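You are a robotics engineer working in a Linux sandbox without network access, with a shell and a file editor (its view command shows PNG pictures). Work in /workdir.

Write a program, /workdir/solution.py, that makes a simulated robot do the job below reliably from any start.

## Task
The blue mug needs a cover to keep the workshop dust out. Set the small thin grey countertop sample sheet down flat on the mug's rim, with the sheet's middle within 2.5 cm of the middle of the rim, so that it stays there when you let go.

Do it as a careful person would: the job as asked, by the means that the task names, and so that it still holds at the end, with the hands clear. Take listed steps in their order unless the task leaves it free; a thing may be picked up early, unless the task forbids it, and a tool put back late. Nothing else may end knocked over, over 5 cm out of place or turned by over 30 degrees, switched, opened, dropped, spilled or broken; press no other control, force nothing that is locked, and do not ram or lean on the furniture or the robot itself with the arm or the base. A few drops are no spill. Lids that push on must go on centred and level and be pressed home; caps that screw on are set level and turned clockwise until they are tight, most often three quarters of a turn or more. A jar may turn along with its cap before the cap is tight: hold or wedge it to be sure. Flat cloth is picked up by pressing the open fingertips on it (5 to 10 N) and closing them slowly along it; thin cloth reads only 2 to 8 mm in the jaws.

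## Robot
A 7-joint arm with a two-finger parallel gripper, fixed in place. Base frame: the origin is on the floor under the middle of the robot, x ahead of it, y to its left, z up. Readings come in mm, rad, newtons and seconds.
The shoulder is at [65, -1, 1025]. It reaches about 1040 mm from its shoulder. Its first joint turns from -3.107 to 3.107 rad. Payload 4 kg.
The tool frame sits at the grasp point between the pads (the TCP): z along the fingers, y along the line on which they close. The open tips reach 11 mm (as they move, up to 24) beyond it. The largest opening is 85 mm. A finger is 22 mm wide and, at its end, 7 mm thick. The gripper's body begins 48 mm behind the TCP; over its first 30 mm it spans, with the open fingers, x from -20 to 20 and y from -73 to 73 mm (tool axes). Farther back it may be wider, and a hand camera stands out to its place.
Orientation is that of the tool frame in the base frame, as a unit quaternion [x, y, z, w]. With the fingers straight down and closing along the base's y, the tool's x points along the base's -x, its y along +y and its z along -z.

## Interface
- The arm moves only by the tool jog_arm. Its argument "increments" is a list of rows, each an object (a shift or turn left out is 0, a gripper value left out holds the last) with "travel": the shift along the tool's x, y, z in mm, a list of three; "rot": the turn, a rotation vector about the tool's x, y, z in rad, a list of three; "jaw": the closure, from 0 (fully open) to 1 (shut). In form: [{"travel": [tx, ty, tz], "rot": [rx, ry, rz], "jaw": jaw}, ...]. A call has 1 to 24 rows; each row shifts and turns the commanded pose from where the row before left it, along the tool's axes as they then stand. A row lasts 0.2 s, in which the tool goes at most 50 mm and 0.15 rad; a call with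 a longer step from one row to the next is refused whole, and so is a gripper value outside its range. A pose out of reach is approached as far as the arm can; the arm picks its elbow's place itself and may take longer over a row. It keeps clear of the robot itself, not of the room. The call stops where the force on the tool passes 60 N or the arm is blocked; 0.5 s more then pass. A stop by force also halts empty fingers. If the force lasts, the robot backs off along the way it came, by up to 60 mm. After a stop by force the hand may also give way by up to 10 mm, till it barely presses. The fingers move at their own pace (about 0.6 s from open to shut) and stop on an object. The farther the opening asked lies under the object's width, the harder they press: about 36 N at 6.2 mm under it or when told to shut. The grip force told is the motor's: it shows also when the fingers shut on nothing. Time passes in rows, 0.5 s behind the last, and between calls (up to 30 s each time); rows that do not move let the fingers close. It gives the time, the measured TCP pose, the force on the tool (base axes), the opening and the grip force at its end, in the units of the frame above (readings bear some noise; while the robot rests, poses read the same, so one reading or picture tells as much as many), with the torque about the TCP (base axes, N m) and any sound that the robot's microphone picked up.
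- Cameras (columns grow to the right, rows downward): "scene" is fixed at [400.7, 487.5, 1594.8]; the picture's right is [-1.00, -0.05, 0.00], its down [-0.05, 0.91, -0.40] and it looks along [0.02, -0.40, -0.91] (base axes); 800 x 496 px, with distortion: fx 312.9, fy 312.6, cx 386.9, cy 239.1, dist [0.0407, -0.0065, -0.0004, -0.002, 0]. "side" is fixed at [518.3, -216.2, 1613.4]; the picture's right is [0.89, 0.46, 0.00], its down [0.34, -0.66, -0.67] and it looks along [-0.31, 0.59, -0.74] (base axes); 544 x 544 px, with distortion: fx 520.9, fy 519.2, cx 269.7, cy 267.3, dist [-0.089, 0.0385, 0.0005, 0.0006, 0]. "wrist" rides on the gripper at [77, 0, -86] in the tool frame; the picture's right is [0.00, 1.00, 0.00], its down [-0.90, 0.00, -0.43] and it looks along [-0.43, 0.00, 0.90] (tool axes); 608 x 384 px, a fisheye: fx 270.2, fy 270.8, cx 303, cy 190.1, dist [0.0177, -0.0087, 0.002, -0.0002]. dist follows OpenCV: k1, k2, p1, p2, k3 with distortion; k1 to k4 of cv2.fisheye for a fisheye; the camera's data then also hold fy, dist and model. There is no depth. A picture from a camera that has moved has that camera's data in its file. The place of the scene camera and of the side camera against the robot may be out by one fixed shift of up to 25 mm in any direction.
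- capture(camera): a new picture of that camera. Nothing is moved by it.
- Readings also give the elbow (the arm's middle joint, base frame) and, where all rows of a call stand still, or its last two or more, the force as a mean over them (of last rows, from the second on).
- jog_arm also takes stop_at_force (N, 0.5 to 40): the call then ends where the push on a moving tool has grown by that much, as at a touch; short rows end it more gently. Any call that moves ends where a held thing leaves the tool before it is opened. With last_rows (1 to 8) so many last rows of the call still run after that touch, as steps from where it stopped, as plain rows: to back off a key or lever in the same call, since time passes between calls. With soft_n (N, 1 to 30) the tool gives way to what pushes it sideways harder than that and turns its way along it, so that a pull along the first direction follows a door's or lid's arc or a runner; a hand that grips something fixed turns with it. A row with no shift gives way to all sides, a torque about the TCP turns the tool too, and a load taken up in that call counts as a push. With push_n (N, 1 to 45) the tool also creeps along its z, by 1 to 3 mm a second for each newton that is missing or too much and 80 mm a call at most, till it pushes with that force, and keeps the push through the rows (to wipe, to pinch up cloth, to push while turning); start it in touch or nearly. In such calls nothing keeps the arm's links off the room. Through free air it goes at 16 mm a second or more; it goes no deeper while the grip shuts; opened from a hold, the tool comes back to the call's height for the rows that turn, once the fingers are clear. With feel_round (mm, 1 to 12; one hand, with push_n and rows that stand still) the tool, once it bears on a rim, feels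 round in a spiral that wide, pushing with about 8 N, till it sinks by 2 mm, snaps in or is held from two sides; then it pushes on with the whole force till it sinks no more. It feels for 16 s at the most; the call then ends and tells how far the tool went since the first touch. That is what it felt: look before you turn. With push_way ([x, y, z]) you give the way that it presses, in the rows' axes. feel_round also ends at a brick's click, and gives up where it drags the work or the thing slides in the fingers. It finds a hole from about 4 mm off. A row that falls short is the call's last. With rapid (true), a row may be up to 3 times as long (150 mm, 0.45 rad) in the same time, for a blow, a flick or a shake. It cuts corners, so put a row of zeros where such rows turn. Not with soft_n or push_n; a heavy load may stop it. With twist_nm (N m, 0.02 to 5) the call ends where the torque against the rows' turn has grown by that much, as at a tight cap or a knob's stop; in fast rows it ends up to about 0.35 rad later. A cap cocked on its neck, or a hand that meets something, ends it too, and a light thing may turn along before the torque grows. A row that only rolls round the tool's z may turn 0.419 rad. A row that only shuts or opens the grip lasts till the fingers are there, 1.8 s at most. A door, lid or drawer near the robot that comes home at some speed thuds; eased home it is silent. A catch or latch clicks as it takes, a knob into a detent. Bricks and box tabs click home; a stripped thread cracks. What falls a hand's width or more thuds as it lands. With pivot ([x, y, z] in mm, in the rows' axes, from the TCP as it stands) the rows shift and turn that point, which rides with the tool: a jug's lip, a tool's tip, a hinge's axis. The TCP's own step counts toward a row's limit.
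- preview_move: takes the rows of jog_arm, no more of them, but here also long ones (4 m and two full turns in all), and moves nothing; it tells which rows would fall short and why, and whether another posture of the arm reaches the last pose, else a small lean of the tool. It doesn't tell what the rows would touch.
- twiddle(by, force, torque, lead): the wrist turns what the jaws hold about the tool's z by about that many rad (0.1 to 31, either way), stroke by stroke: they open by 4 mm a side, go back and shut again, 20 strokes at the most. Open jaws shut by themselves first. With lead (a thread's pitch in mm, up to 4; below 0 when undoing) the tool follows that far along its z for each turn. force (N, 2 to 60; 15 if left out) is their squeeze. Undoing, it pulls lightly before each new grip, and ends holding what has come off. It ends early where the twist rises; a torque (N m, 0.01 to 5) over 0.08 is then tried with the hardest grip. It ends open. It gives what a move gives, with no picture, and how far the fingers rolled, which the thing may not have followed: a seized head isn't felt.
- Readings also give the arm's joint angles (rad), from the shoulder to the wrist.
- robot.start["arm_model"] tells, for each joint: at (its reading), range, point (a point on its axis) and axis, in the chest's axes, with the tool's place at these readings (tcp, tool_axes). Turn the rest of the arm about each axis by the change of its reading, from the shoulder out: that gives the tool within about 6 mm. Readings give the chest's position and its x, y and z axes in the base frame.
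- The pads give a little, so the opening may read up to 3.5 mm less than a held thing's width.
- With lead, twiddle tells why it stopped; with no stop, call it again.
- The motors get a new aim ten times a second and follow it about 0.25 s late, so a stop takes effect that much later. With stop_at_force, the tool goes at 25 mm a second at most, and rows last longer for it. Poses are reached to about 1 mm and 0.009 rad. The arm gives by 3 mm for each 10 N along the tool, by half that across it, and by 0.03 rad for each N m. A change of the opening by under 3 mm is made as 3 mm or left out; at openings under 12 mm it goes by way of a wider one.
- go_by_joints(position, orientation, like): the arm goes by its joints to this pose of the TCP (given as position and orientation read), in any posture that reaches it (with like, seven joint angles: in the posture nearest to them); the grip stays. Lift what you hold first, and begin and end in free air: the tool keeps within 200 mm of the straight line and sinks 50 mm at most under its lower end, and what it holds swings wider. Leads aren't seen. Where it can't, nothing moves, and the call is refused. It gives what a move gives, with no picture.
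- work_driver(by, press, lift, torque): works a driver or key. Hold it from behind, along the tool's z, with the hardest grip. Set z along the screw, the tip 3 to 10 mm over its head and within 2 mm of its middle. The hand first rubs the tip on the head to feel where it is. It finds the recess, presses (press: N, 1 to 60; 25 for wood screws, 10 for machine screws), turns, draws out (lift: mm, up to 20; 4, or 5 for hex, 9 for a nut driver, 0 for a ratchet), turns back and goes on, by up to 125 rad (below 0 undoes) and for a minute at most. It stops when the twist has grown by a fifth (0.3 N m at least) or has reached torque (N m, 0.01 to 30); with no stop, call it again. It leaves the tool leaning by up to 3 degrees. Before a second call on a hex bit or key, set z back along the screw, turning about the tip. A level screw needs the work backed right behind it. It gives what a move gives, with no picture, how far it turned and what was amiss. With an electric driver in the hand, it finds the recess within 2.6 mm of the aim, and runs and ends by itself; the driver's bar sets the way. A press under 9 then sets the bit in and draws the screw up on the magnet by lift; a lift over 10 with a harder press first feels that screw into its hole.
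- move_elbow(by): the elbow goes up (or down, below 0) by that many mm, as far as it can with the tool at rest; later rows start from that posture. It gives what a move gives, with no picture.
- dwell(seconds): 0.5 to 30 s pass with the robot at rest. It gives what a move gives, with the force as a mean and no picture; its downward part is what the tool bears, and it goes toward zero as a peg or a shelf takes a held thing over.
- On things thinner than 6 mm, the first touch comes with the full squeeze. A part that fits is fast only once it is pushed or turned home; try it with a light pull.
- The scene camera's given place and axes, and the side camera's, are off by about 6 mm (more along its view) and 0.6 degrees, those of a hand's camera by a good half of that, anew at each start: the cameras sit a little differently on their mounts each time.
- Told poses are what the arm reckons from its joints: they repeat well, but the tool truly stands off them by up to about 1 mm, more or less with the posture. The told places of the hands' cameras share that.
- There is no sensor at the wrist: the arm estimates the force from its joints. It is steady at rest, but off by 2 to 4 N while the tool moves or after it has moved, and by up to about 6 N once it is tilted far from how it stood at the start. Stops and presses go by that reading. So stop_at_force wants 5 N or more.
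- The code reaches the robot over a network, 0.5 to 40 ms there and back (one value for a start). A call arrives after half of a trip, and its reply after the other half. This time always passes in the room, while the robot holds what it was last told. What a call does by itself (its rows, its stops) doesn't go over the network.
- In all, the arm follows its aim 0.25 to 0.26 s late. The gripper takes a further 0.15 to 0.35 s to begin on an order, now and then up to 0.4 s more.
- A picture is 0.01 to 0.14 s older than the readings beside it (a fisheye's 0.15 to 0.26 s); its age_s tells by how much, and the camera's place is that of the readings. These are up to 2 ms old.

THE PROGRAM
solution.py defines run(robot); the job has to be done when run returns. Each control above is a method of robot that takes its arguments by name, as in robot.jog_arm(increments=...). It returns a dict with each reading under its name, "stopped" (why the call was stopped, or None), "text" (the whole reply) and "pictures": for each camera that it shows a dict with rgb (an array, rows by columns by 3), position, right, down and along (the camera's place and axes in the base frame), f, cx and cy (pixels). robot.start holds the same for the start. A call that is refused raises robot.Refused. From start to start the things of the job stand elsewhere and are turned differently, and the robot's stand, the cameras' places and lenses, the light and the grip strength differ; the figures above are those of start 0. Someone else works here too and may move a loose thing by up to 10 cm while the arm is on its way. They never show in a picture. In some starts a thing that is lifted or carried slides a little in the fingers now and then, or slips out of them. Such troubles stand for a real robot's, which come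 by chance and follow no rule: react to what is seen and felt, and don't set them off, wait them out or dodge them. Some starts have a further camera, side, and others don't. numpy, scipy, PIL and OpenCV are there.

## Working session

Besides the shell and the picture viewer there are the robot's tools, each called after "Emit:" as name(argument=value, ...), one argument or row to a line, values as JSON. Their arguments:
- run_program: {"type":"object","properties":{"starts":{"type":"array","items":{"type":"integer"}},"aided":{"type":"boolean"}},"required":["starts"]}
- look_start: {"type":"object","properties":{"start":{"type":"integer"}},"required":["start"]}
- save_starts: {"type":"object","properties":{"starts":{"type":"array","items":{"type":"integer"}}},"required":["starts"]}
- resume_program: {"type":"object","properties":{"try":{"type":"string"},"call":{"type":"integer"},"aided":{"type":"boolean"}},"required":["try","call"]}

Start 0 reads:
time_s: 0.0
position: [148.9, 345.6, 1171.1]
orientation: [0.0, 1.0, 0.001, 0.001]
contact_force: [0.0, 0.0, 0.0]
wrist_torque: [0.0, 0.0, 0.0]
width: 85.2
gripper_force: 0.0
joint angles: [1.354, 0.105, 0.045, 1.347, -0.003, 1.688, 1.831]
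elbow: [75.1, 42.0, 1443.0]
chest position: [0.0, 0.0, 1024.9]
chest axes: [[1.0, 0.0004, 0.0], [-0.0004, 1.0, 0.0], [0.0, 0.0, 1.0]]
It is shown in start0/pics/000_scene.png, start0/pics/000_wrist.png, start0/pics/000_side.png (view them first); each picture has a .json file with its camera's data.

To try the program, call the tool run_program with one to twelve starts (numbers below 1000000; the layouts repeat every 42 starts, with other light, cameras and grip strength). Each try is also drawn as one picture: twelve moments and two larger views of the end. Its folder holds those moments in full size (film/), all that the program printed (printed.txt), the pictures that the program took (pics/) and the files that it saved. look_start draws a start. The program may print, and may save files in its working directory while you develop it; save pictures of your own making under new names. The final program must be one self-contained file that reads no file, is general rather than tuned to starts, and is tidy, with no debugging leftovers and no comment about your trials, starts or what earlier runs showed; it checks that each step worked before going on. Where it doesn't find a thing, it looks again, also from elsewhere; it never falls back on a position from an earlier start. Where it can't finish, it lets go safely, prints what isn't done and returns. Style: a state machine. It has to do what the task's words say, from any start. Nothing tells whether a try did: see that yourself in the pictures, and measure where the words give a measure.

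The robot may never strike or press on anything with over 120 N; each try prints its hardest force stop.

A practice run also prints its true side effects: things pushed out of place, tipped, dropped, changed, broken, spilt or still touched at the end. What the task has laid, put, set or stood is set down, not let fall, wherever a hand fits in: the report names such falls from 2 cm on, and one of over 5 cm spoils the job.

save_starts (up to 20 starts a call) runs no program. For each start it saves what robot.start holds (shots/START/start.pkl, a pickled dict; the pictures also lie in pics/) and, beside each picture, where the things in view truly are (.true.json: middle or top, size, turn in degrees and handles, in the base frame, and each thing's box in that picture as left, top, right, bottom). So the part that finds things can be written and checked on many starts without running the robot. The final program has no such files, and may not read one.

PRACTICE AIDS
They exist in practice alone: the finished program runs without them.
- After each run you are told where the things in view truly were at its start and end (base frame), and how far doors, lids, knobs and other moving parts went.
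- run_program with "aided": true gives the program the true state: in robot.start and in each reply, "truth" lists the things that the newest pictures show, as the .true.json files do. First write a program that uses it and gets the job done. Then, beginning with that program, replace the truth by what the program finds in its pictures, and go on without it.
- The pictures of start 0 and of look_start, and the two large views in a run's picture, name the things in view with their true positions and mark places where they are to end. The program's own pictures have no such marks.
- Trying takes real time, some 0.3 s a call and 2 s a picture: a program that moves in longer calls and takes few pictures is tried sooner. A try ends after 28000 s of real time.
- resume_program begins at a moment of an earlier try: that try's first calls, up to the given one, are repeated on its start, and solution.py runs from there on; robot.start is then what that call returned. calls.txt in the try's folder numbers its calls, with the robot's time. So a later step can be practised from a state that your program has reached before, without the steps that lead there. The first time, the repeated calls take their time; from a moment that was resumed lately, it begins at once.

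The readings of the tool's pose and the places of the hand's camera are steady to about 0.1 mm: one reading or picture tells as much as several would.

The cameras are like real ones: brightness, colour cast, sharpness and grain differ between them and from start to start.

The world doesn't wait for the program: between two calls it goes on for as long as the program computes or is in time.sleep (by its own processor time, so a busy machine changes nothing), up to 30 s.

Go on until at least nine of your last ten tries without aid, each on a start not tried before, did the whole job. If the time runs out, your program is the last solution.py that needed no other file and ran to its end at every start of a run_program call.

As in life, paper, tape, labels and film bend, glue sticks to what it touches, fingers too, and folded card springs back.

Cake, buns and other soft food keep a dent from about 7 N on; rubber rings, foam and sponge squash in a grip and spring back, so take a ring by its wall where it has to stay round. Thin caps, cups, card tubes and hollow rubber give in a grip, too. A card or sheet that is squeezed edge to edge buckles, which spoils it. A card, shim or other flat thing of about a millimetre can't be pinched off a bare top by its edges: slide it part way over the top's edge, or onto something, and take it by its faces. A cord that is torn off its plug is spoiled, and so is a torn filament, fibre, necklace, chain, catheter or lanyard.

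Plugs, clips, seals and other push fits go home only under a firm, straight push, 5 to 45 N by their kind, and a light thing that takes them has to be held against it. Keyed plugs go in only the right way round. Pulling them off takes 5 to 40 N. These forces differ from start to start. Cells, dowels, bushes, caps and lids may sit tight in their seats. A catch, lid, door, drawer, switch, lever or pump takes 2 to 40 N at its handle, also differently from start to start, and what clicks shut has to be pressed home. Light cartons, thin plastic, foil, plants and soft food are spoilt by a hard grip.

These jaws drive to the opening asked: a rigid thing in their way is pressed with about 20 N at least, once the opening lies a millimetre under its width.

```bash
cd /workdir && ls -laR . | head -50 && cat start0/pics/*.json; nproc; free -g; python3 -V
```

```text
.:
total 16
drwxr-xr-x  4 agent agent 4096 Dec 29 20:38 .
drwxr-xr-x 22 root  root  4096 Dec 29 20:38 ..
drwxr-xr-x  2 agent agent 4096 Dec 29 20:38 pics
drwxr-xr-x  3 agent agent 4096 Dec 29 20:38 start0

./pics:
total 8
drwxr-xr-x 2 agent agent 4096 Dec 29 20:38 .
drwxr-xr-x 4 agent agent 4096 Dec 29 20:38 ..

./start0:
total 12
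drwxr-xr-x 3 agent agent 4096 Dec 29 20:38 .
drwxr-xr-x 4 agent agent 4096 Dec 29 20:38 ..
drwxr-xr-x 2 agent agent 4096 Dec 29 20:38 pics

./start0/pics:
total 1356
drwxr-xr-x 2 agent agent   4096 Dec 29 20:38 .
drwxr-xr-x 3 agent agent   4096 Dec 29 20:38 ..
-rw-r--r-- 1 agent agent    276 Jan  1  1970 000_scene.json
-rw-r--r-- 1 agent agent 578280 Jan  1  1970 000_scene.png
-rw-r--r-- 1 agent agent    272 Jan  1  1970 000_side.json
-rw-r--r-- 1 agent agent 432827 Jan  1  1970 000_side.png
-rw-r--r-- 1 agent agent    268 Jan  1  1970 000_wrist.json
-rw-r--r-- 1 agent agent 348476 Jan  1  1970 000_wrist.png
{"position": [400.7, 487.5, 1594.8], "right": [-0.9986, -0.0529, 0.0], "down": [-0.0483, 0.9131, -0.4049], "along": [0.0214, -0.4044, -0.9143], "f": 312.9, "cx": 386.9, "cy": 239.1, "fy": 312.6, "dist": [0.0407, -0.0065, -0.0004, -0.002, 0], "model": "radial", "age_s": 0.048}{"position": [518.3, -216.2, 1613.4], "right": [0.8875, 0.4607, 0.0], "down": [0.3421, -0.659, -0.6698], "along": [-0.3086, 0.5945, -0.7425], "f": 520.9, "cx": 269.7, "cy": 267.3, "fy": 519.2, "dist": [-0.089, 0.0385, 0.0005, 0.0006, 0], "model": "radial", "age_s": 0.026}{"position": [71.5, 345.7, 1257.3], "right": [-0.0013, 1.0, 0.0002], "down": [0.9024, 0.0011, 0.4309], "along": [0.4309, 0.0007, -0.9024], "f": 270.2, "cx": 303.0, "cy": 190.1, "fy": 270.8, "dist": [0.0177, -0.0087, 0.002, -0.0002], "model": "fisheye", "age_s": 0.257}2
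               total        used        free      shared  buff/cache   available
Mem:               3           0           3           0           0           3
Swap:              0           0           0
Python 3.13.15
```

View /workdir/start0/pics/000_scene.png

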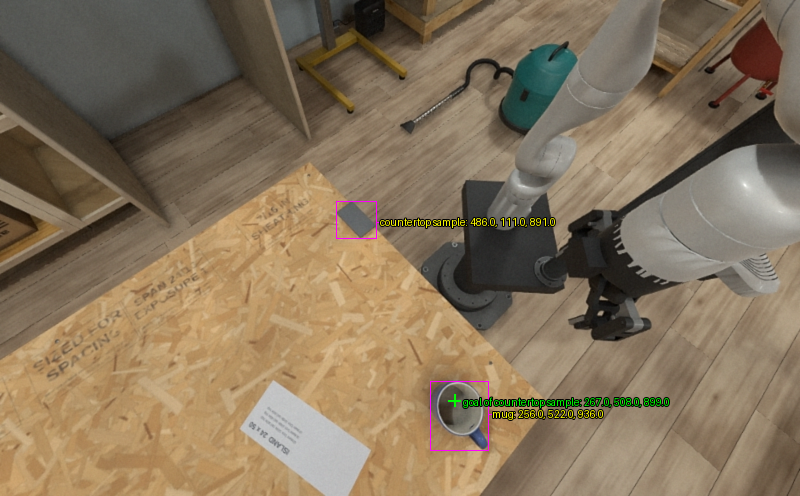

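View /workdir/start0/pics/000_wrist.png

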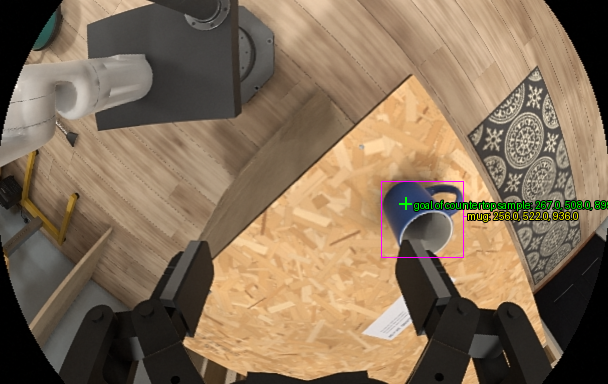

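View /workdir/start0/pics/000_side.png

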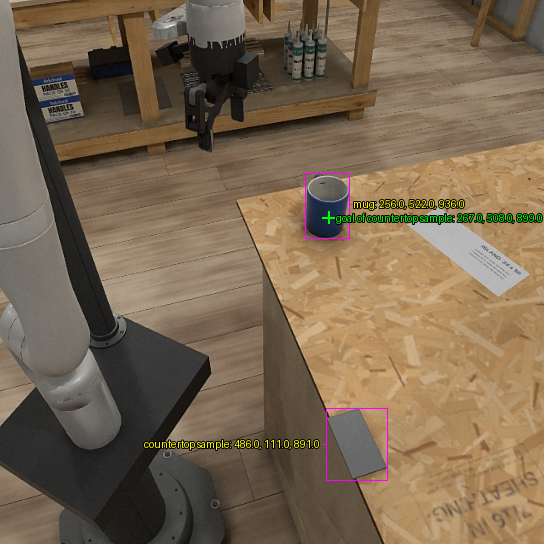

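Emit:
save_starts(
  starts=[0,1,2,3,4,5,6,7,8,9,10,11,12,13,14,15,16,17,18,19],
)

```text
shots/0: start.pkl, pics/000_scene.true.json, pics/000_wrist.true.json, pics/000_side.true.json
shots/1: start.pkl, pics/000_scene.true.json, pics/000_wrist.true.json, pics/000_side.true.json
shots/2: start.pkl, pics/000_scene.true.json, pics/000_wrist.true.json, pics/000_side.true.json
shots/3: start.pkl, pics/000_scene.true.json, pics/000_wrist.true.json, pics/000_side.true.json
shots/4: start.pkl, pics/000_scene.true.json, pics/000_wrist.true.json, pics/000_side.true.json
shots/5: start.pkl, pics/000_scene.true.json, pics/000_wrist.true.json, pics/000_side.true.json
shots/6: start.pkl, pics/000_scene.true.json, pics/000_wrist.true.json, pics/000_side.true.json
shots/7: start.pkl, pics/000_scene.true.json, pics/000_wrist.true.json, pics/000_side.true.json
shots/8: start.pkl, pics/000_scene.true.json, pics/000_wrist.true.json, pics/000_side.true.json
shots/9: start.pkl, pics/000_scene.true.json, pics/000_wrist.true.json, pics/000_side.true.json
shots/10: start.pkl, pics/000_scene.true.json, pics/000_wrist.true.json, pics/000_side.true.json
shots/11: start.pkl, pics/000_scene.true.json, pics/000_wrist.true.json, pics/000_side.true.json
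shots/12: start.pkl, pics/000_scene.true.json, pics/000_wrist.true.json, pics/000_side.true.json
shots/13: start.pkl, pics/000_scene.true.json, pics/000_wrist.true.json, pics/000_side.true.json
shots/14: start.pkl, pics/000_scene.true.json, pics/000_wrist.true.json, pics/000_side.true.json
shots/15: start.pkl, pics/000_scene.true.json, pics/000_wrist.true.json, pics/000_side.true.json
shots/16: start.pkl, pics/000_scene.true.json, pics/000_wrist.true.json, pics/000_side.true.json
shots/17: start.pkl, pics/000_scene.true.json, pics/000_wrist.true.json, pics/000_side.true.json
shots/18: start.pkl, pics/000_scene.true.json, pics/000_wrist.true.json, pics/000_side.true.json
shots/19: start.pkl, pics/000_scene.true.json, pics/000_wrist.true.json, pics/000_side.true.json
```

```bash
cd /workdir && ls -R shots/0 && cat shots/0/pics/*.true.json; python3 -c "
import pickle,pprint
d=pickle.load(open('shots/0/start.pkl','rb'))
for k,v in d.items():
    if k=='pictures':
        for c,p in v.items(): print(c,{a:(b if a!='rgb' else b.shape) for a,b in p.items()})
    else: print(k,':',v)
"; pip list 2>/dev/null
```

```text
shots/0:
pics
start.pkl

shots/0/pics:
000_scene.json
000_scene.png
000_scene.true.json
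000_side.json
000_side.png
000_side.true.json
000_wrist.json
000_wrist.png
000_wrist.true.json
{"time_s": 0.0, "things": [{"name": "countertop sample", "centre": [486.0, 111.0, 891.0], "size": [95.0, 52.0, 4.0], "yaw": -45.0, "tilt": 0, "foot_top_z": [889.0, 893.0], "box": [336, 201, 376, 238]}, {"name": "mug", "centre": [256.0, 522.0, 936.0], "size": [116.0, 78.0, 95.0], "yaw": 129.0, "tilt": 0, "foot_top_z": [889.0, 984.0], "handles": [[222.0, 563.0, 944.0]], "box": [430, 381, 488, 450]}]}{"time_s": 0.0, "things": [{"name": "countertop sample", "centre": [486.0, 111.0, 891.0], "size": [95.0, 52.0, 4.0], "yaw": -45.0, "tilt": 0, "foot_top_z": [889.0, 893.0], "box": [326, 408, 387, 480]}, {"name": "mug", "centre": [256.0, 522.0, 936.0], "size": [116.0, 78.0, 95.0], "yaw": 129.0, "tilt": 0, "foot_top_z": [889.0, 984.0], "handles": [[222.0, 563.0, 944.0]], "box": [305, 173, 349, 238]}]}{"time_s": 0.0, "things": [{"name": "countertop sample", "centre": [486.0, 111.0, 891.0], "size": [95.0, 52.0, 4.0], "yaw": -45.0, "tilt": 0, "foot_top_z": [889.0, 893.0]}, {"name": "mug", "centre": [256.0, 522.0, 936.0], "size": [116.0, 78.0, 95.0], "yaw": 129.0, "tilt": 0, "foot_top_z": [889.0, 984.0], "handles": [[222.0, 563.0, 944.0]], "box": [381, 181, 463, 257]}]}stopped : None
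text : time_s: 0.0
position: [148.9, 345.6, 1171.1]
orientation: [0.0, 1.0, 0.001, 0.001]
contact_force: [0.0, 0.0, 0.0]
wrist_torque: [0.0, 0.0, 0.0]
width: 85.2
gripper_force: 0.0
joint angles: [1.354, 0.105, 0.045, 1.347, -0.003, 1.688, 1.831]
elbow: [75.1, 42.0, 1443.0]
chest position: [0.0, 0.0, 1024.9]
chest axes: [[1.0, 0.0004, 0.0], [-0.0004, 1.0, 0.0], [0.0, 0.0, 1.0]]
time_s : 0.0
position : [148.9, 345.6, 1171.1]
orientation : [0.0, 1.0, 0.001, 0.001]
contact_force : [0.0, 0.0, 0.0]
wrist_torque : [0.0, 0.0, 0.0]
width : 85.2
gripper_force : 0.0
joint angles : [1.354, 0.105, 0.045, 1.347, -0.003, 1.688, 1.831]
elbow : [75.1, 42.0, 1443.0]
chest position : [0.0, 0.0, 1024.9]
chest axes : [[1.0, 0.0004, 0.0], [-0.0004, 1.0, 0.0], [0.0, 0.0, 1.0]]
scene {'position': array([ 400.7,  487.5, 1594.8]), 'right': array([-0.9986, -0.0529,  0.    ]), 'down': array([-0.0483,  0.9131, -0.4049]), 'along': array([ 0.0214, -0.4044, -0.9143]), 'f': 312.9, 'cx': 386.9, 'cy': 239.1, 'fy': 312.6, 'dist': array([ 0.0407, -0.0065, -0.0004, -0.002 ,  0.    ]), 'model': 'radial', 'age_s': 0.048, 'rgb': (496, 800, 3)}
wrist {'position': array([  71.5,  345.7, 1257.3]), 'right': array([-1.3e-03,  1.0e+00,  2.0e-04]), 'down': array([0.9024, 0.0011, 0.4309]), 'along': array([ 4.309e-01,  7.000e-04, -9.024e-01]), 'f': 270.2, 'cx': 303.0, 'cy': 190.1, 'fy': 270.8, 'dist': array([ 0.0177, -0.0087,  0.002 , -0.0002]), 'model': 'fisheye', 'age_s': 0.257, 'rgb': (384, 608, 3)}
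side {'position': array([ 518.3, -216.2, 1613.4]), 'right': array([0.8875, 0.4607, 0.    ]), 'down': array([ 0.3421, -0.659 , -0.6698]), 'along': array([-0.3086,  0.5945, -0.7425]), 'f': 520.9, 'cx': 269.7, 'cy': 267.3, 'fy': 519.2, 'dist': array([-0.089 ,  0.0385,  0.0005,  0.0006,  0.    ]), 'model': 'radial', 'age_s': 0.026, 'rgb': (544, 544, 3)}
arm_model : {'at': [1.35438, 0.10402, 0.04485, 1.34809, -0.00401, 1.68843, 1.8312], 'range': [[-3.05433, 3.05433], [-2.19911, 2.19911], [-3.05433, 3.05433], [0.03491, 2.53073], [-3.05433, 3.05433], [-2.04204, 2.04204], [-3.05433, 3.05433]], 'point': [[60.0, 0.0, -128.4], [65.2, -1.2, 0.0], [76.2, 18.8, 209.2], [74.7, 41.8, 418.5], [121.8, 243.4, 443.1], [148.8, 345.1, 455.7], [148.8, 345.3, 288.2]], 'axis': [[0.0, 0.0, 1.0], [-0.9767, 0.2148, 0.0], [-0.0223, -0.1014, -0.9946], [-0.9661, 0.2581, -0.0046], [-0.2557, -0.9595, -0.1186], [-0.9662, 0.2576, -0.0007], [-0.001, -0.0011, 1.0]], 'slides': [False, False, False, False, False, False, False], 'tcp': [148.9, 345.4, 146.2], 'tool_axes': [[-1.0, 0.0001, -0.001], [0.0001, 1.0, 0.0011], [0.001, 0.0011, -1.0]]}
```

Emit:
save_starts(
  starts=[20,21,22,23,24,25,26,27,28,29,30,31,32,33,34,35,36,37,38,39],
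)

```text
shots/20: start.pkl, pics/000_scene.true.json, pics/000_wrist.true.json, pics/000_side.true.json
shots/21: start.pkl, pics/000_scene.true.json, pics/000_wrist.true.json, pics/000_side.true.json
shots/22: start.pkl, pics/000_scene.true.json, pics/000_wrist.true.json, pics/000_side.true.json
shots/23: start.pkl, pics/000_scene.true.json, pics/000_wrist.true.json, pics/000_side.true.json
shots/24: start.pkl, pics/000_scene.true.json, pics/000_wrist.true.json, pics/000_side.true.json
shots/25: start.pkl, pics/000_scene.true.json, pics/000_wrist.true.json, pics/000_side.true.json
shots/26: start.pkl, pics/000_scene.true.json, pics/000_wrist.true.json, pics/000_side.true.json
shots/27: start.pkl, pics/000_scene.true.json, pics/000_wrist.true.json, pics/000_side.true.json
shots/28: start.pkl, pics/000_scene.true.json, pics/000_wrist.true.json, pics/000_side.true.json
shots/29: start.pkl, pics/000_scene.true.json, pics/000_wrist.true.json, pics/000_side.true.json
shots/30: start.pkl, pics/000_scene.true.json, pics/000_wrist.true.json, pics/000_side.true.json
shots/31: start.pkl, pics/000_scene.true.json, pics/000_wrist.true.json, pics/000_side.true.json
shots/32: start.pkl, pics/000_scene.true.json, pics/000_wrist.true.json, pics/000_side.true.json
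shots/33: start.pkl, pics/000_scene.true.json, pics/000_wrist.true.json, pics/000_side.true.json
shots/34: start.pkl, pics/000_scene.true.json, pics/000_wrist.true.json, pics/000_side.true.json
shots/35: start.pkl, pics/000_scene.true.json, pics/000_wrist.true.json, pics/000_side.true.json
shots/36: start.pkl, pics/000_scene.true.json, pics/000_wrist.true.json, pics/000_side.true.json
shots/37: start.pkl, pics/000_scene.true.json, pics/000_wrist.true.json, pics/000_side.true.json
shots/38: start.pkl, pics/000_scene.true.json, pics/000_wrist.true.json, pics/000_side.true.json
shots/39: start.pkl, pics/000_scene.true.json, pics/000_wrist.true.json, pics/000_side.true.json
```

Emit:
save_starts(
  starts=[40,41,42,43,44,45,46,47,48,49,50,51,52,53,54,55,56,57,58,59],
)

```text
shots/40: start.pkl, pics/000_scene.true.json, pics/000_wrist.true.json, pics/000_side.true.json
shots/41: start.pkl, pics/000_scene.true.json, pics/000_wrist.true.json, pics/000_side.true.json
shots/42: start.pkl, pics/000_scene.true.json, pics/000_wrist.true.json, pics/000_side.true.json
shots/43: start.pkl, pics/000_scene.true.json, pics/000_wrist.true.json, pics/000_side.true.json
shots/44: start.pkl, pics/000_scene.true.json, pics/000_wrist.true.json, pics/000_side.true.json
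shots/45: start.pkl, pics/000_scene.true.json, pics/000_wrist.true.json, pics/000_side.true.json
shots/46: start.pkl, pics/000_scene.true.json, pics/000_wrist.true.json, pics/000_side.true.json
shots/47: start.pkl, pics/000_scene.true.json, pics/000_wrist.true.json, pics/000_side.true.json
shots/48: start.pkl, pics/000_scene.true.json, pics/000_wrist.true.json, pics/000_side.true.json
shots/49: start.pkl, pics/000_scene.true.json, pics/000_wrist.true.json, pics/000_side.true.json
shots/50: start.pkl, pics/000_scene.true.json, pics/000_wrist.true.json, pics/000_side.true.json
shots/51: start.pkl, pics/000_scene.true.json, pics/000_wrist.true.json, pics/000_side.true.json
shots/52: start.pkl, pics/000_scene.true.json, pics/000_wrist.true.json, pics/000_side.true.json
shots/53: start.pkl, pics/000_scene.true.json, pics/000_wrist.true.json, pics/000_side.true.json
shots/54: start.pkl, pics/000_scene.true.json, pics/000_wrist.true.json, pics/000_side.true.json
shots/55: start.pkl, pics/000_scene.true.json, pics/000_wrist.true.json, pics/000_side.true.json
shots/56: start.pkl, pics/000_scene.true.json, pics/000_wrist.true.json, pics/000_side.true.json
shots/57: start.pkl, pics/000_scene.true.json, pics/000_wrist.true.json, pics/000_side.true.json
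shots/58: start.pkl, pics/000_scene.true.json, pics/000_wrist.true.json, pics/000_side.true.json
shots/59: start.pkl, pics/000_scene.true.json, pics/000_wrist.true.json, pics/000_side.true.json
```

```bash
cd /workdir && cat > dump.py <<'E'
import pickle,json,numpy as np
for s in range(60):
    d=pickle.load(open(f'shots/{s}/start.pkl','rb'))
    t=json.load(open(f'shots/{s}/pics/000_scene.true.json'))['things']
    print(s,'tcp',d['position'],'sh',np.round(d['chest position']),list(d['pictures']), 'scene',d['pictures']['scene']['position'], 'side',d['pictures'].get('side',{}).get('position'))
    for x in t: print('    ',x['name'],x['centre'],x['size'],x['yaw'],x['foot_top_z'],x.get('box'))
E
python3 dump.py; python3 -c "import cv2,scipy,numpy;print(cv2.__version__,scipy.__version__,numpy.__version__)"; python3 -c "import matplotlib"; python3 -c "import sklearn"
```

```text
0 tcp [148.9, 345.6, 1171.1] sh [   0.    0. 1025.] ['scene', 'wrist', 'side'] scene [ 400.7  487.5 1594.8] side [ 518.3 -216.2 1613.4]
     countertop sample [486.0, 111.0, 891.0] [95.0, 52.0, 4.0] -45.0 [889.0, 893.0] [336, 201, 376, 238]
     mug [256.0, 522.0, 936.0] [116.0, 78.0, 95.0] 129.0 [889.0, 984.0] [430, 381, 488, 450]
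1 tcp [369.6, -69.9, 1200.8] sh [   0.   -0. 1025.] ['scene', 'wrist', 'side'] scene [  51.1  624.9 1445. ] side [ 736.1  502.9 1580.6]
     countertop sample [551.0, 237.0, 891.0] [95.0, 52.0, 4.0] -45.0 [889.0, 893.0] [24, 349, 83, 411]
     mug [377.0, 306.0, 936.0] [116.0, 78.0, 95.0] -74.0 [889.0, 984.0] [77, 358, 177, 467]
2 tcp [140.6, 348.5, 1096.7] sh [   0.    0. 1025.] ['scene', 'wrist', 'side'] scene [ 391.   512.8 1596.4] side [ -28.3  701.6 1554.6]
     countertop sample [192.0, 372.0, 891.0] [95.0, 52.0, 4.0] -45.0 [889.0, 893.0] [230, 400, 263, 468]
     mug [286.0, 427.0, 936.0] [116.0, 78.0, 95.0] 95.0 [889.0, 984.0] [259, 401, 323, 483]
4.12.0 1.16.1 2.3.5Traceback (most recent call last):
  File "/workdir/dump.py", line 6, in <module>
    for x in t: print('    ',x['name'],x['centre'],x['size'],x['yaw'],x['foot_top_z'],x.get('box'))
                                                   ~^^^^^^^^
KeyError: 'size'
Traceback (most recent call last):
  File "<string>", line 1, in <module>
    import matplotlib
ModuleNotFoundError: No module named 'matplotlib'
Traceback (most recent call last):
  File "<string>", line 1, in <module>
    import sklearn
ModuleNotFoundError: No module named 'sklearn'
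```

```bash
cd /workdir && cat > dump.py <<'E'
import pickle,json,numpy as np
for s in range(60):
    d=pickle.load(open(f'shots/{s}/start.pkl','rb'))
    t=json.load(open(f'shots/{s}/pics/000_scene.true.json'))['things']
    print(s,'tcp',d['position'],'sh',np.round(d['chest position']),len(d['pictures']), 'scene',d['pictures']['scene']['position'], 'side',d['pictures'].get('side',{}).get('position'))
    for x in t: print('    ',x['name'][:6],*[x.get(k) for k in ('centre','size','yaw','foot_top_z','box')], {k:v for k,v in x.items() if k not in ('name','centre','size','yaw','foot_top_z','box','tilt','handles')} or '')
E
python3 dump.py
```

```text
0 tcp [148.9, 345.6, 1171.1] sh [   0.    0. 1025.] 3 scene [ 400.7  487.5 1594.8] side [ 518.3 -216.2 1613.4]
     counte [486.0, 111.0, 891.0] [95.0, 52.0, 4.0] -45.0 [889.0, 893.0] [336, 201, 376, 238] 
     mug [256.0, 522.0, 936.0] [116.0, 78.0, 95.0] 129.0 [889.0, 984.0] [430, 381, 488, 450] 
1 tcp [369.6, -69.9, 1200.8] sh [   0.   -0. 1025.] 3 scene [  51.1  624.9 1445. ] side [ 736.1  502.9 1580.6]
     counte [551.0, 237.0, 891.0] [95.0, 52.0, 4.0] -45.0 [889.0, 893.0] [24, 349, 83, 411] 
     mug [377.0, 306.0, 936.0] [116.0, 78.0, 95.0] -74.0 [889.0, 984.0] [77, 358, 177, 467] 
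2 tcp [140.6, 348.5, 1096.7] sh [   0.    0. 1025.] 3 scene [ 391.   512.8 1596.4] side [ -28.3  701.6 1554.6]
     counte [192.0, 372.0, 891.0] [95.0, 52.0, 4.0] -45.0 [889.0, 893.0] [230, 400, 263, 468] 
     mug [286.0, 427.0, 936.0] [116.0, 78.0, 95.0] 95.0 [889.0, 984.0] [259, 401, 323, 483] 
     cut li [466.0, 577.0, 889.0] None None None [382, 352, 492, 498] {'corners': [[590.0, 565.0, 889.0], [387.0, 673.0, 889.0], [343.0, 589.0, 889.0], [546.0, 481.0, 889.0]], 'top_z': 890.0, 'own_corners': [[343.0, 589.0, 889.0], [546.0, 481.0, 889.0], [590.0, 565.0, 889.0], [387.0, 673.0, 889.0]], 'lies_open': 1.0}
3 tcp [84.5, 420.8, 1096.6] sh [   0.    0. 1025.] 3 scene [ 412.8 -472.7 1616.5] side [ 749.1  109.7 1494.5]
     counte [470.0, 393.0, 891.0] [95.0, 52.0, 4.0] -45.0 [889.0, 893.0] [245, 422, 287, 447] 
     mug [282.0, 635.0, 936.0] [116.0, 78.0, 95.0] 46.0 [889.0, 984.0] [169, 368, 210, 412] 
4 tcp [151.4, 344.1, 1181.4] sh [  -0.    0. 1025.] 3 scene [ 400.8  485.  1596. ] side [ 358.6 -213.1 1512.1]
     counte [368.0, 217.0, 891.0] [95.0, 52.0, 4.0] -45.0 [889.0, 893.0] [388, 274, 445, 330] 
     mug [342.0, 374.0, 936.0] [116.0, 78.0, 95.0] 92.0 [889.0, 984.0] [406, 344, 464, 434] 
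5 tcp [313.5, 314.5, 1097.0] sh [   0.   -0. 1025.] 3 scene [  68.8  648.2 1438.6] side [ 718.7  524.8 1482.2]
     counte [356.0, 274.0, 891.0] [95.0, 52.0, 4.0] -45.0 [889.0, 893.0] [597, 257, 656, 319] 
     mug [264.0, 481.0, 936.0] [116.0, 78.0, 95.0] -22.0 [889.0, 984.0] [478, 298, 563, 402] 
     cut li [537.0, 577.0, 889.0] None None None [357, 164, 455, 273] {'corners': [[661.0, 565.0, 889.0], [458.0, 673.0, 889.0], [414.0, 589.0, 889.0], [617.0, 481.0, 889.0]], 'top_z': 890.0, 'own_corners': [[414.0, 589.0, 889.0], [617.0, 481.0, 889.0], [661.0, 565.0, 889.0], [458.0, 673.0, 889.0]], 'lies_open': 1.0}
6 tcp [338.0, 270.7, 1096.9] sh [  -0.    0. 1025.] 3 scene [  75.8  645.3 1446.7] side [ 683.3  -63.  1628.2]
     counte [620.0, 371.0, 891.0] [95.0, 52.0, 4.0] -45.0 [889.0, 893.0] [453, 310, 501, 353] 
     mug [527.0, 316.0, 936.0] [116.0, 78.0, 95.0] 49.0 [889.0, 984.0] [499, 310, 580, 388] 
     cut li [466.0, 648.0, 889.0] None None None [264, 364, 389, 498] {'corners': [[590.0, 636.0, 889.0], [387.0, 744.0, 889.0], [343.0, 660.0, 889.0], [546.0, 552.0, 889.0]], 'top_z': 890.0, 'own_corners': [[343.0, 660.0, 889.0], [546.0, 552.0, 889.0], [590.0, 636.0, 889.0], [387.0, 744.0, 889.0]], 'lies_open': 1.0}
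7 tcp [136.8, 350.4, 1189.0] sh [  -0.   -0. 1025.] 3 scene [ 399.4 -477.7 1441.8] side [ 814.4  533.1 1733.5]
     counte [752.0, 153.0, 891.0] [95.0, 52.0, 4.0] -45.0 [889.0, 893.0] [503, 209, 547, 236] 
     mug [327.0, 447.0, 936.0] [116.0, 78.0, 95.0] 123.0 [889.0, 984.0] [358, 129, 384, 169] 
8 tcp [83.8, 366.6, 1194.2] sh [  -0.    0. 1025.] 3 scene [ 389.1  631.7 1440.6] side [ -49.4  775.8 1437.3]
     counte [508.0, 214.0, 891.0] [95.0, 52.0, 4.0] -45.0 [889.0, 893.0] [131, 314, 212, 362] 
     mug [402.0, 386.0, 936.0] [116.0, 78.0, 95.0] -25.0 [889.0, 984.0] [225, 337, 328, 434] 
9 tcp [438.0, -139.8, 1097.2] sh [  -0.    0. 1025.] 3 scene [  55.5  479.1 1441. ] side [ 774.5 -316.8 1454.7]
     counte [562.0, 79.0, 891.0] [95.0, 52.0, 4.0] -45.0 [889.0, 893.0] [154, 222, 196, 265] 
     mug [394.0, 329.0, 936.0] [116.0, 78.0, 95.0] 50.0 [889.0, 984.0] [99, 322, 216, 415] 
10 tcp [363.8, 96.1, 1218.8] sh [   0.   -0. 1025.] 3 scene [  79.2  644.  1454.9] side [  40.2  357.5 1608.1]
     counte [539.0, 399.0, 891.0] [95.0, 52.0, 4.0] -45.0 [889.0, 893.0] [439, 411, 480, 460] 
     mug [489.0, 272.0, 936.0] [116.0, 78.0, 95.0] 111.0 [889.0, 984.0] [512, 387, 566, 458] 
11 tcp [427.2, 156.1, 1177.9] sh [   0.   -0. 1025.] 3 scene [  69.   505.2 1599.3] side [  67.5  955.8 1798. ]
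     counte [481.0, 335.0, 891.0] [95.0, 52.0, 4.0] -45.0 [889.0, 893.0] [493, 302, 547, 344] 
     mug [383.0, 519.0, 936.0] [116.0, 78.0, 95.0] 51.0 [889.0, 984.0] [403, 305, 455, 369] 
12 tcp [162.7, 338.9, 1096.9] sh [   0.    0. 1025.] 3 scene [  73.1  640.9 1444.6] side [ 828.5  131.1 1441.9]
     counte [438.0, 429.0, 891.0] [95.0, 52.0, 4.0] -45.0 [889.0, 893.0] [400, 322, 448, 376] 
     mug [323.0, 387.0, 936.0] [116.0, 78.0, 95.0] -179.0 [889.0, 984.0] [453, 326, 521, 417] 
13 tcp [364.8, 93.1, 1140.6] sh [   0.    0. 1025.] 3 scene [  63.1  641.  1596.6] side [ -59.4  575.6 1604.1]
     counte [409.0, 372.0, 891.0] [95.0, 52.0, 4.0] -45.0 [889.0, 893.0] [384, 214, 410, 250] 
     mug [218.0, 492.0, 936.0] [116.0, 78.0, 95.0] 100.0 [889.0, 984.0] [380, 280, 431, 335] 
14 tcp [112.6, 358.9, 1128.4] sh [   0.   -0. 1025.] 3 scene [ 397.4  627.4 1442.2] side [ 374.4  897.  1433.8]
     counte [459.0, 398.0, 891.0] [95.0, 52.0, 4.0] -45.0 [889.0, 893.0] [289, 385, 365, 461] 
     mug [446.0, 299.0, 936.0] [116.0, 78.0, 95.0] 139.0 [889.0, 984.0] [292, 294, 365, 371] 
15 tcp [268.7, 262.9, 1148.1] sh [  -0.   -0. 1025.] 3 scene [  69.   635.4 1603.5] side [ 785.4  -52.8 1650.5]
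     counte [615.0, 177.0, 891.0] [95.0, 52.0, 4.0] -45.0 [889.0, 893.0] [385, 254, 404, 276] 
     mug [278.0, 373.0, 936.0] [116.0, 78.0, 95.0] -122.0 [889.0, 984.0] [395, 345, 449, 403] 
16 tcp [455.1, 90.8, 1121.1] sh [  -0.    0. 1025.] 3 scene [ 237.7  639.5 1439.9] side [ -42.1  395.1 1530.6]
     counte [462.0, 251.0, 891.0] [95.0, 52.0, 4.0] -45.0 [889.0, 893.0] [485, 246, 513, 287] 
     mug [483.0, 430.0, 936.0] [116.0, 78.0, 95.0] -172.0 [889.0, 984.0] [397, 244, 450, 306] 
17 tcp [-31.3, 375.0, 1170.2] sh [   0.   -0. 1025.] 3 scene [ 207.6  492.4 1435.9] side [ 669.   192.8 1456.7]
     counte [264.0, 441.0, 891.0] [95.0, 52.0, 4.0] -45.0 [889.0, 893.0] [313, 374, 375, 424] 
     mug [215.0, 574.0, 936.0] [116.0, 78.0, 95.0] 52.0 [889.0, 984.0] [401, 377, 462, 474] 
18 tcp [45.1, 373.6, 1097.1] sh [   0.   -0. 1025.] 3 scene [ 390.2  488.3 1436.2] side [ 342.3  786.9 1644.3]
     counte [493.0, 359.0, 891.0] [95.0, 52.0, 4.0] -45.0 [889.0, 893.0] [225, 382, 307, 434] 
     mug [326.0, 408.0, 936.0] [116.0, 78.0, 95.0] -91.0 [889.0, 984.0] [358, 308, 430, 394] 
19 tcp [174.9, 406.3, 1096.9] sh [  -0.   -0. 1025.] 3 scene [ 386.3  635.4 1439.5] side [ 653.7  628.6 1513.1]
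     counte [354.0, 297.0, 891.0] [95.0, 52.0, 4.0] -45.0 [889.0, 893.0] [227, 306, 296, 338] 
     mug [346.0, 457.0, 936.0] [116.0, 78.0, 95.0] -109.0 [889.0, 984.0] [286, 338, 358, 439] 
     cut li [467.0, 577.0, 889.0] None None None [323, 476, 397, 499] {'corners': [[591.0, 565.0, 889.0], [387.0, 673.0, 889.0], [343.0, 589.0, 889.0], [546.0, 481.0, 889.0]], 'top_z': 890.0, 'own_corners': [[343.0, 589.0, 889.0], [546.0, 481.0, 889.0], [591.0, 565.0, 889.0], [387.0, 673.0, 889.0]], 'lies_open': 1.0}
20 tcp [437.8, 141.2, 1123.0] sh [  -0.   -0. 1025.] 3 scene [ 233.7  639.5 1437.3] side [ 788.4  504.6 1684.9]
     counte [602.0, 77.0, 891.0] [95.0, 52.0, 4.0] -45.0 [889.0, 893.0] [476, 110, 503, 143] 
     mug [228.0, 495.0, 936.0] [116.0, 78.0, 95.0] 172.0 [889.0, 984.0] [438, 342, 522, 450] 
21 tcp [333.2, 316.9, 1204.3] sh [  -0.   -0. 1025.] 3 scene [  62.   634.7 1599. ] side [  -2.5  947.7 1435.2]
     counte [377.0, 396.0, 891.0] [95.0, 52.0, 4.0] -45.0 [889.0, 893.0] [323, 287, 350, 330] 
     mug [175.0, 504.0, 936.0] [116.0, 78.0, 95.0] -11.0 [889.0, 984.0] [354, 376, 413, 451] 
     cut li [431.0, 613.0, 889.0] None None None [196, 314, 274, 453] {'corners': [[555.0, 601.0, 889.0], [352.0, 708.0, 889.0], [307.0, 625.0, 889.0], [510.0, 517.0, 889.0]], 'top_z': 890.0, 'own_corners': [[307.0, 625.0, 889.0], [510.0, 517.0, 889.0], [555.0, 601.0, 889.0], [352.0, 708.0, 889.0]], 'lies_open': 1.0}
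22 tcp [374.4, 39.5, 1162.6] sh [  -0.    0. 1025.] 3 scene [  45.9 -622.  1450.7] side [ 626.   565.9 1487.4]
     counte [612.0, 55.0, 891.0] [95.0, 52.0, 4.0] -45.0 [889.0, 893.0] [659, 351, 724, 389] 
     mug [508.0, 126.0, 936.0] [116.0, 78.0, 95.0] 119.0 [889.0, 984.0] [603, 302, 663, 358] 
23 tcp [202.8, 316.7, 1129.9] sh [   0.   -0. 1024.] 3 scene [ 404.4  483.2 1597.5] side [ 907.8  452.2 1397.5]
     counte [323.0, 479.0, 891.0] [95.0, 52.0, 4.0] -45.0 [889.0, 893.0] [410, 419, 464, 492] 
     mug [495.0, 345.0, 936.0] [116.0, 78.0, 95.0] -57.0 [889.0, 984.0] [348, 321, 389, 383] 
24 tcp [432.1, -55.7, 1141.9] sh [   0.   -0. 1025.] 3 scene [ 230.   479.7 1602. ] side [ 827.6  344.1 1616.9]
     counte [496.0, 135.0, 891.0] [95.0, 52.0, 4.0] -45.0 [889.0, 893.0] [331, 320, 365, 365] 
     mug [581.0, 311.0, 936.0] [116.0, 78.0, 95.0] 56.0 [889.0, 984.0] [219, 348, 290, 414] 
25 tcp [56.9, 371.5, 1144.7] sh [  -0.   -0. 1025.] 3 scene [ 230.7  496.7 1594.3] side [ 727.9   96.6 1620.5]
     counte [539.0, 427.0, 891.0] [95.0, 52.0, 4.0] -45.0 [889.0, 893.0] [364, 199, 398, 236] 
     mug [366.0, 353.0, 936.0] [116.0, 78.0, 95.0] 144.0 [889.0, 984.0] [417, 234, 456, 287] 
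26 tcp [319.0, 199.5, 1194.2] sh [   0.    0. 1025.] 3 scene [  71.1  649.3 1600.5] side [  15.   938.8 1825.4]
     counte [363.0, 234.0, 891.0] [95.0, 52.0, 4.0] -45.0 [889.0, 893.0] [566, 338, 613, 390] 
     mug [395.0, 464.0, 936.0] [116.0, 78.0, 95.0] -82.0 [889.0, 984.0] [443, 310, 505, 370] 
27 tcp [191.7, 324.0, 1141.9] sh [   0.   -0. 1024.] 3 scene [ 409.7  496.7 1593.9] side [ 817.8 -140.3 1581.9]
     counte [660.0, 251.0, 891.0] [95.0, 52.0, 4.0] -45.0 [889.0, 893.0] [425, 194, 455, 229] 
     mug [402.0, 340.0, 936.0] [116.0, 78.0, 95.0] 75.0 [889.0, 984.0] [427, 291, 485, 330] 
28 tcp [358.8, 113.7, 1164.4] sh [  -0.    0. 1025.] 3 scene [  70.7  639.5 1442.7] side [ 211.9  536.3 1588.4]
     counte [479.0, 47.0, 891.0] [95.0, 52.0, 4.0] -45.0 [889.0, 893.0] [525, 219, 551, 252] 
     mug [554.0, 291.0, 936.0] [116.0, 78.0, 95.0] -12.0 [889.0, 984.0] [408, 205, 451, 267] 
29 tcp [433.4, 10.5, 1097.5] sh [  -0.    0. 1025.] 3 scene [ 218.1  497.7 1592.3] side [ 739.7  533.7 1573.2]
     counte [625.0, 112.0, 891.0] [95.0, 52.0, 4.0] -45.0 [889.0, 893.0] [106, 231, 156, 260] 
     mug [555.0, 276.0, 936.0] [116.0, 78.0, 95.0] -22.0 [889.0, 984.0] [154, 262, 230, 305] 
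30 tcp [12.0, 375.8, 1187.5] sh [   0.    0. 1025.] 3 scene [ 221.1  633.9 1596.7] side [ 928.4  101.7 1803.7]
     counte [371.0, 381.0, 891.0] [95.0, 52.0, 4.0] -45.0 [889.0, 893.0] [299, 280, 344, 325] 
     mug [294.0, 559.0, 936.0] [116.0, 78.0, 95.0] 29.0 [889.0, 984.0] [310, 356, 375, 412] 
31 tcp [188.8, 325.3, 1208.0] sh [  -0.    0. 1025.] 3 scene [ 385.1  487.3 1439.2] side [ 689.6  206.4 1595.5]
     counte [405.0, 200.0, 891.0] [95.0, 52.0, 4.0] -45.0 [889.0, 893.0] [154, 386, 242, 437] 
     mug [282.0, 390.0, 936.0] [116.0, 78.0, 95.0] -69.0 [889.0, 984.0] [326, 378, 428, 474] 
32 tcp [196.9, 320.5, 1199.7] sh [   0.   -0. 1025.] 3 scene [ 233.7 -475.5 1450.1] side [ 653.5 -169.5 1718.7]
     counte [556.0, -3.0, 891.0] [95.0, 52.0, 4.0] -45.0 [889.0, 893.0] [387, 337, 432, 362] 
     mug [182.0, 502.0, 936.0] [116.0, 78.0, 95.0] 54.0 [889.0, 984.0] [186, 256, 225, 298] 
33 tcp [441.8, -128.3, 1137.4] sh [  -0.    0. 1025.] 3 scene [  56.5  624.8 1446.3] side [ 888.  -363.6 1453.1]
     counte [500.0, 190.0, 891.0] [95.0, 52.0, 4.0] -45.0 [889.0, 893.0] [210, 307, 247, 348] 
     mug [704.0, 132.0, 936.0] [116.0, 78.0, 95.0] 2.0 [889.0, 984.0] [128, 247, 190, 303] 
34 tcp [174.8, 332.7, 1096.9] sh [   0.   -0. 1024.] 3 scene [ 393.4  639.1 1434.8] side [ 576.7  -27.9 1574.3]
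     counte [487.0, 332.0, 891.0] [95.0, 52.0, 4.0] -45.0 [889.0, 893.0] [217, 236, 281, 274] 
     mug [378.0, 476.0, 936.0] [116.0, 78.0, 95.0] 168.0 [889.0, 984.0] [295, 251, 376, 316] 
35 tcp [127.7, 410.1, 1124.9] sh [   0.   -0. 1025.] 3 scene [ 401.5  649.8 1592.2] side [ 681.5  510.6 1613.5]
     counte [373.0, 224.0, 891.0] [95.0, 52.0, 4.0] -45.0 [889.0, 893.0] [566, 209, 613, 259] 
     mug [264.0, 552.0, 936.0] [116.0, 78.0, 95.0] 157.0 [889.0, 984.0] [426, 280, 475, 342] 
36 tcp [85.8, 366.2, 1168.2] sh [  -0.    0. 1025.] 3 scene [ 399.1  632.9 1597.4] side [ 676.5  165.8 1572.6]
     counte [377.0, 310.0, 891.0] [95.0, 52.0, 4.0] -45.0 [889.0, 893.0] [359, 277, 407, 320] 
     mug [186.0, 404.0, 936.0] [116.0, 78.0, 95.0] -13.0 [889.0, 984.0] [456, 299, 526, 357] 
37 tcp [357.6, 118.3, 1218.6] sh [   0.   -0. 1025.] 3 scene [ 241.3 -631.3 1450.6] side [ -68.9  608.8 1638. ]
     counte [412.0, 226.0, 891.0] [95.0, 52.0, 4.0] -45.0 [889.0, 893.0] [141, 329, 194, 346] 
     mug [238.0, 543.0, 936.0] [116.0, 78.0, 95.0] 70.0 [889.0, 984.0] [0, 284, 61, 334] 
38 tcp [239.5, 290.3, 1184.9] sh [   0.   -0. 1025.] 3 scene [ 396.5  490.2 1594. ] side [ 853.2   99.6 1666.4]
     counte [538.0, 4.0, 891.0] [95.0, 52.0, 4.0] -45.0 [889.0, 893.0] [222, 151, 273, 186] 
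     mug [218.0, 544.0, 936.0] [116.0, 78.0, 95.0] -94.0 [889.0, 984.0] [470, 330, 535, 407] 
39 tcp [386.2, 166.9, 1141.4] sh [   0.    0. 1025.] 3 scene [  48.   482.7 1437.6] side [-203.9  548.8 1522.8]
     counte [146.0, 385.0, 891.0] [95.0, 52.0, 4.0] -45.0 [889.0, 893.0] [283, 346, 349, 415] 
     mug [396.0, 391.0, 936.0] [116.0, 78.0, 95.0] 40.0 [889.0, 984.0] [59, 351, 184, 442] 
40 tcp [352.8, 128.6, 1209.4] sh [   0.    0. 1025.] 3 scene [ 222.   481.4 1438.5] side [1028.9  215.7 1479.4]
     counte [641.0, 296.0, 891.0] [95.0, 52.0, 4.0] -45.0 [889.0, 893.0] [170, 286, 213, 336] 
     mug [379.0, 463.0, 936.0] [116.0, 78.0, 95.0] -22.0 [889.0, 984.0] [244, 388, 322, 463] 
41 tcp [204.8, 315.6, 1124.2] sh [   0.   -0. 1025.] 3 scene [ 393.3  499.2 1592.9] side [ 935.2   51.6 1522.4]
     counte [585.0, 144.0, 891.0] [95.0, 52.0, 4.0] -45.0 [889.0, 893.0] [107, 393, 181, 464] 
     mug [481.0, 275.0, 936.0] [116.0, 78.0, 95.0] -76.0 [889.0, 984.0] [188, 341, 278, 403] 
42 tcp [429.4, 164.1, 1121.3] sh [   0.   -0. 1025.] 3 scene [  64.   491.4 1436.9] side [ 945.4  316.3 1437.9]
     counte [486.0, 111.0, 891.0] [95.0, 52.0, 4.0] -45.0 [889.0, 893.0] [411, 145, 438, 176] 
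     mug [256.0, 522.0, 936.0] [116.0, 78.0, 95.0] 129.0 [889.0, 984.0] [276, 276, 337, 354] 
43 tcp [90.7, 365.2, 1151.3] sh [   0.   -0. 1025.] 3 scene [ 393.2  492.6 1593.8] side [ 309.7 -200.2 1652.4]
     counte [551.0, 237.0, 891.0] [95.0, 52.0, 4.0] -45.0 [889.0, 893.0] [174, 324, 239, 359] 
     mug [377.0, 306.0, 936.0] [116.0, 78.0, 95.0] -75.0 [889.0, 984.0] [279, 266, 350, 327] 
44 tcp [256.4, 275.3, 1141.3] sh [   0.   -0. 1025.] 3 scene [  70.3  651.9 1599.9] side [ 689.1   47.3 1378.4]
     counte [192.0, 372.0, 891.0] [95.0, 52.0, 4.0] -45.0 [889.0, 893.0] [517, 419, 573, 486] 
     mug [286.0, 427.0, 936.0] [116.0, 78.0, 95.0] 95.0 [889.0, 984.0] [482, 354, 554, 413] 
     cut li [466.0, 577.0, 889.0] None None None [390, 267, 469, 356] {'corners': [[590.0, 565.0, 889.0], [387.0, 673.0, 889.0], [343.0, 589.0, 889.0], [546.0, 481.0, 889.0]], 'top_z': 890.0, 'own_corners': [[343.0, 589.0, 889.0], [546.0, 481.0, 889.0], [590.0, 565.0, 889.0], [387.0, 673.0, 889.0]], 'lies_open': 1.0}
45 tcp [424.1, 177.4, 1189.8] sh [  -0.   -0. 1025.] 3 scene [  67.4  638.4 1600.3] side [ -18.7  727.  1588.3]
     counte [470.0, 393.0, 891.0] [95.0, 52.0, 4.0] -45.0 [889.0, 893.0] [361, 271, 389, 307] 
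     mug [282.0, 635.0, 936.0] [116.0, 78.0, 95.0] 46.0 [889.0, 984.0] [282, 381, 350, 445] 
46 tcp [351.5, 295.9, 1097.2] sh [   0.   -0. 1025.] 3 scene [  58.3  637.2 1596.2] side [-132.6  410.3 1522.7]
     counte [368.0, 217.0, 891.0] [95.0, 52.0, 4.0] -45.0 [889.0, 893.0] [366, 179, 394, 212] 
     mug [342.0, 374.0, 936.0] [116.0, 78.0, 95.0] 92.0 [889.0, 984.0] [331, 203, 372, 257] 
     cut li [502.0, 542.0, 889.0] None None None [213, 222, 287, 323] {'corners': [[626.0, 530.0, 889.0], [423.0, 638.0, 889.0], [378.0, 554.0, 889.0], [581.0, 446.0, 889.0]], 'top_z': 890.0, 'own_corners': [[378.0, 554.0, 889.0], [581.0, 446.0, 889.0], [626.0, 530.0, 889.0], [423.0, 638.0, 889.0]], 'lies_open': 1.0}
47 tcp [334.4, 172.4, 1161.3] sh [  -0.    0. 1025.] 3 scene [  63.9  635.1 1439.8] side [  89.5  673.1 1609.1]
     counte [356.0, 274.0, 891.0] [95.0, 52.0, 4.0] -45.0 [889.0, 893.0] [389, 225, 414, 259] 
     mug [264.0, 481.0, 936.0] [116.0, 78.0, 95.0] -22.0 [889.0, 984.0] [339, 284, 389, 358] 
48 tcp [290.4, 355.9, 1097.2] sh [   0.   -0. 1025.] 3 scene [  62.2  652.1 1594.7] side [  65.  1091.8 1681.4]
     counte [620.0, 371.0, 891.0] [95.0, 52.0, 4.0] -45.0 [889.0, 893.0] [501, 157, 540, 188] 
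     mug [527.0, 316.0, 936.0] [116.0, 78.0, 95.0] 49.0 [889.0, 984.0] [531, 174, 585, 222] 
     cut li [466.0, 648.0, 889.0] None None None [371, 168, 452, 248] {'corners': [[590.0, 636.0, 889.0], [387.0, 744.0, 889.0], [343.0, 660.0, 889.0], [546.0, 552.0, 889.0]], 'top_z': 890.0, 'own_corners': [[343.0, 660.0, 889.0], [546.0, 552.0, 889.0], [590.0, 636.0, 889.0], [387.0, 744.0, 889.0]], 'lies_open': 1.0}
49 tcp [338.3, 163.8, 1179.3] sh [  -0.    0. 1025.] 3 scene [  49.2  630.3 1599.2] side [ 747.7  621.5 1719. ]
     counte [752.0, 153.0, 891.0] [95.0, 52.0, 4.0] -45.0 [889.0, 893.0] [22, 274, 68, 316] 
     mug [327.0, 447.0, 936.0] [116.0, 78.0, 95.0] 123.0 [889.0, 984.0] [166, 379, 239, 460] 
50 tcp [376.4, -7.7, 1128.1] sh [  -0.   -0. 1025.] 3 scene [  43.5  636.3 1596.1] side [ -61.2  583.8 1416.2]
     counte [508.0, 214.0, 891.0] [95.0, 52.0, 4.0] -45.0 [889.0, 893.0] [81, 305, 136, 343] 
     mug [402.0, 386.0, 936.0] [116.0, 78.0, 95.0] -25.0 [889.0, 984.0] [115, 348, 200, 400] 
51 tcp [294.1, 234.6, 1176.6] sh [   0.   -0. 1025.] 3 scene [  62.  -480.8 1602. ] side [ 823.3 -261.4 1447.1]
     counte [562.0, 79.0, 891.0] [95.0, 52.0, 4.0] -45.0 [889.0, 893.0] [414, 235, 448, 252] 
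     mug [394.0, 329.0, 936.0] [116.0, 78.0, 95.0] 50.0 [889.0, 984.0] [323, 188, 352, 228] 
52 tcp [373.8, -47.2, 1199.2] sh [   0.   -0. 1025.] 3 scene [  73.5  644.5 1603.8] side [  88.5  583.1 1550.7]
     counte [539.0, 399.0, 891.0] [95.0, 52.0, 4.0] -45.0 [889.0, 893.0] [425, 309, 459, 344] 
     mug [489.0, 272.0, 936.0] [116.0, 78.0, 95.0] 111.0 [889.0, 984.0] [483, 292, 528, 341] 
53 tcp [205.6, 315.0, 1151.0] sh [  -0.   -0. 1025.] 3 scene [ 398.2  490.4 1433.7] side [ 916.6  345.9 1429.9]
     counte [481.0, 335.0, 891.0] [95.0, 52.0, 4.0] -45.0 [889.0, 893.0] [286, 241, 355, 301] 
     mug [383.0, 519.0, 936.0] [116.0, 78.0, 95.0] 51.0 [889.0, 984.0] [383, 337, 452, 434] 
54 tcp [353.5, 294.2, 1150.7] sh [   0.   -0. 1025.] 3 scene [  67.4  639.8 1599.6] side [  19.5  687.  1585.9]
     counte [438.0, 429.0, 891.0] [95.0, 52.0, 4.0] -45.0 [889.0, 893.0] [367, 277, 397, 313] 
     mug [323.0, 387.0, 936.0] [116.0, 78.0, 95.0] -179.0 [889.0, 984.0] [401, 282, 440, 335] 
55 tcp [156.6, 401.2, 1098.0] sh [   0.   -0. 1025.] 3 scene [ 404.4  631.9 1438.3] side [1045.6  190.2 1714.4]
     counte [409.0, 372.0, 891.0] [95.0, 52.0, 4.0] -45.0 [889.0, 893.0] [399, 281, 454, 339] 
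     mug [218.0, 492.0, 936.0] [116.0, 78.0, 95.0] 100.0 [889.0, 984.0] [514, 351, 604, 460] 
     cut li [467.0, 577.0, 889.0] None None None [280, 351, 448, 498] {'corners': [[591.0, 565.0, 889.0], [387.0, 673.0, 889.0], [343.0, 589.0, 889.0], [546.0, 481.0, 889.0]], 'top_z': 890.0, 'own_corners': [[343.0, 589.0, 889.0], [546.0, 481.0, 889.0], [591.0, 565.0, 889.0], [387.0, 673.0, 889.0]], 'lies_open': 1.0}
56 tcp [370.5, 66.0, 1192.3] sh [  -0.    0. 1025.] 3 scene [  70.5  485.9 1604.7] side [ 832.8  -67.9 1454.8]
     counte [459.0, 398.0, 891.0] [95.0, 52.0, 4.0] -45.0 [889.0, 893.0] [306, 384, 345, 435] 
     mug [446.0, 299.0, 936.0] [116.0, 78.0, 95.0] 139.0 [889.0, 984.0] [351, 340, 389, 402] 
57 tcp [448.8, -99.3, 1097.0] sh [   0.   -0. 1025.] 3 scene [ 233.7  488.6 1597.9] side [-199.9  422.  1489.2]
     counte [615.0, 177.0, 891.0] [95.0, 52.0, 4.0] -45.0 [889.0, 893.0] [373, 223, 398, 256] 
     mug [278.0, 373.0, 936.0] [116.0, 78.0, 95.0] -122.0 [889.0, 984.0] [387, 376, 455, 438] 
58 tcp [185.6, 327.4, 1132.7] sh [  -0.    0. 1025.] 3 scene [ 391.8  633.2 1438.4] side [ 565.2  658.3 1602.3]
     counte [462.0, 251.0, 891.0] [95.0, 52.0, 4.0] -45.0 [889.0, 893.0] [195, 274, 269, 321] 
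     mug [483.0, 430.0, 936.0] [116.0, 78.0, 95.0] -172.0 [889.0, 984.0] [167, 365, 284, 460] 
59 tcp [432.2, 157.0, 1199.3] sh [  -0.    0. 1025.] 3 scene [  67.1  494.  1598. ] side [  70.8  806.3 1556. ]
     counte [264.0, 441.0, 891.0] [95.0, 52.0, 4.0] -45.0 [889.0, 893.0] [358, 341, 402, 399] 
     mug [215.0, 574.0, 936.0] [116.0, 78.0, 95.0] 52.0 [889.0, 984.0] [280, 388, 351, 451] 
```

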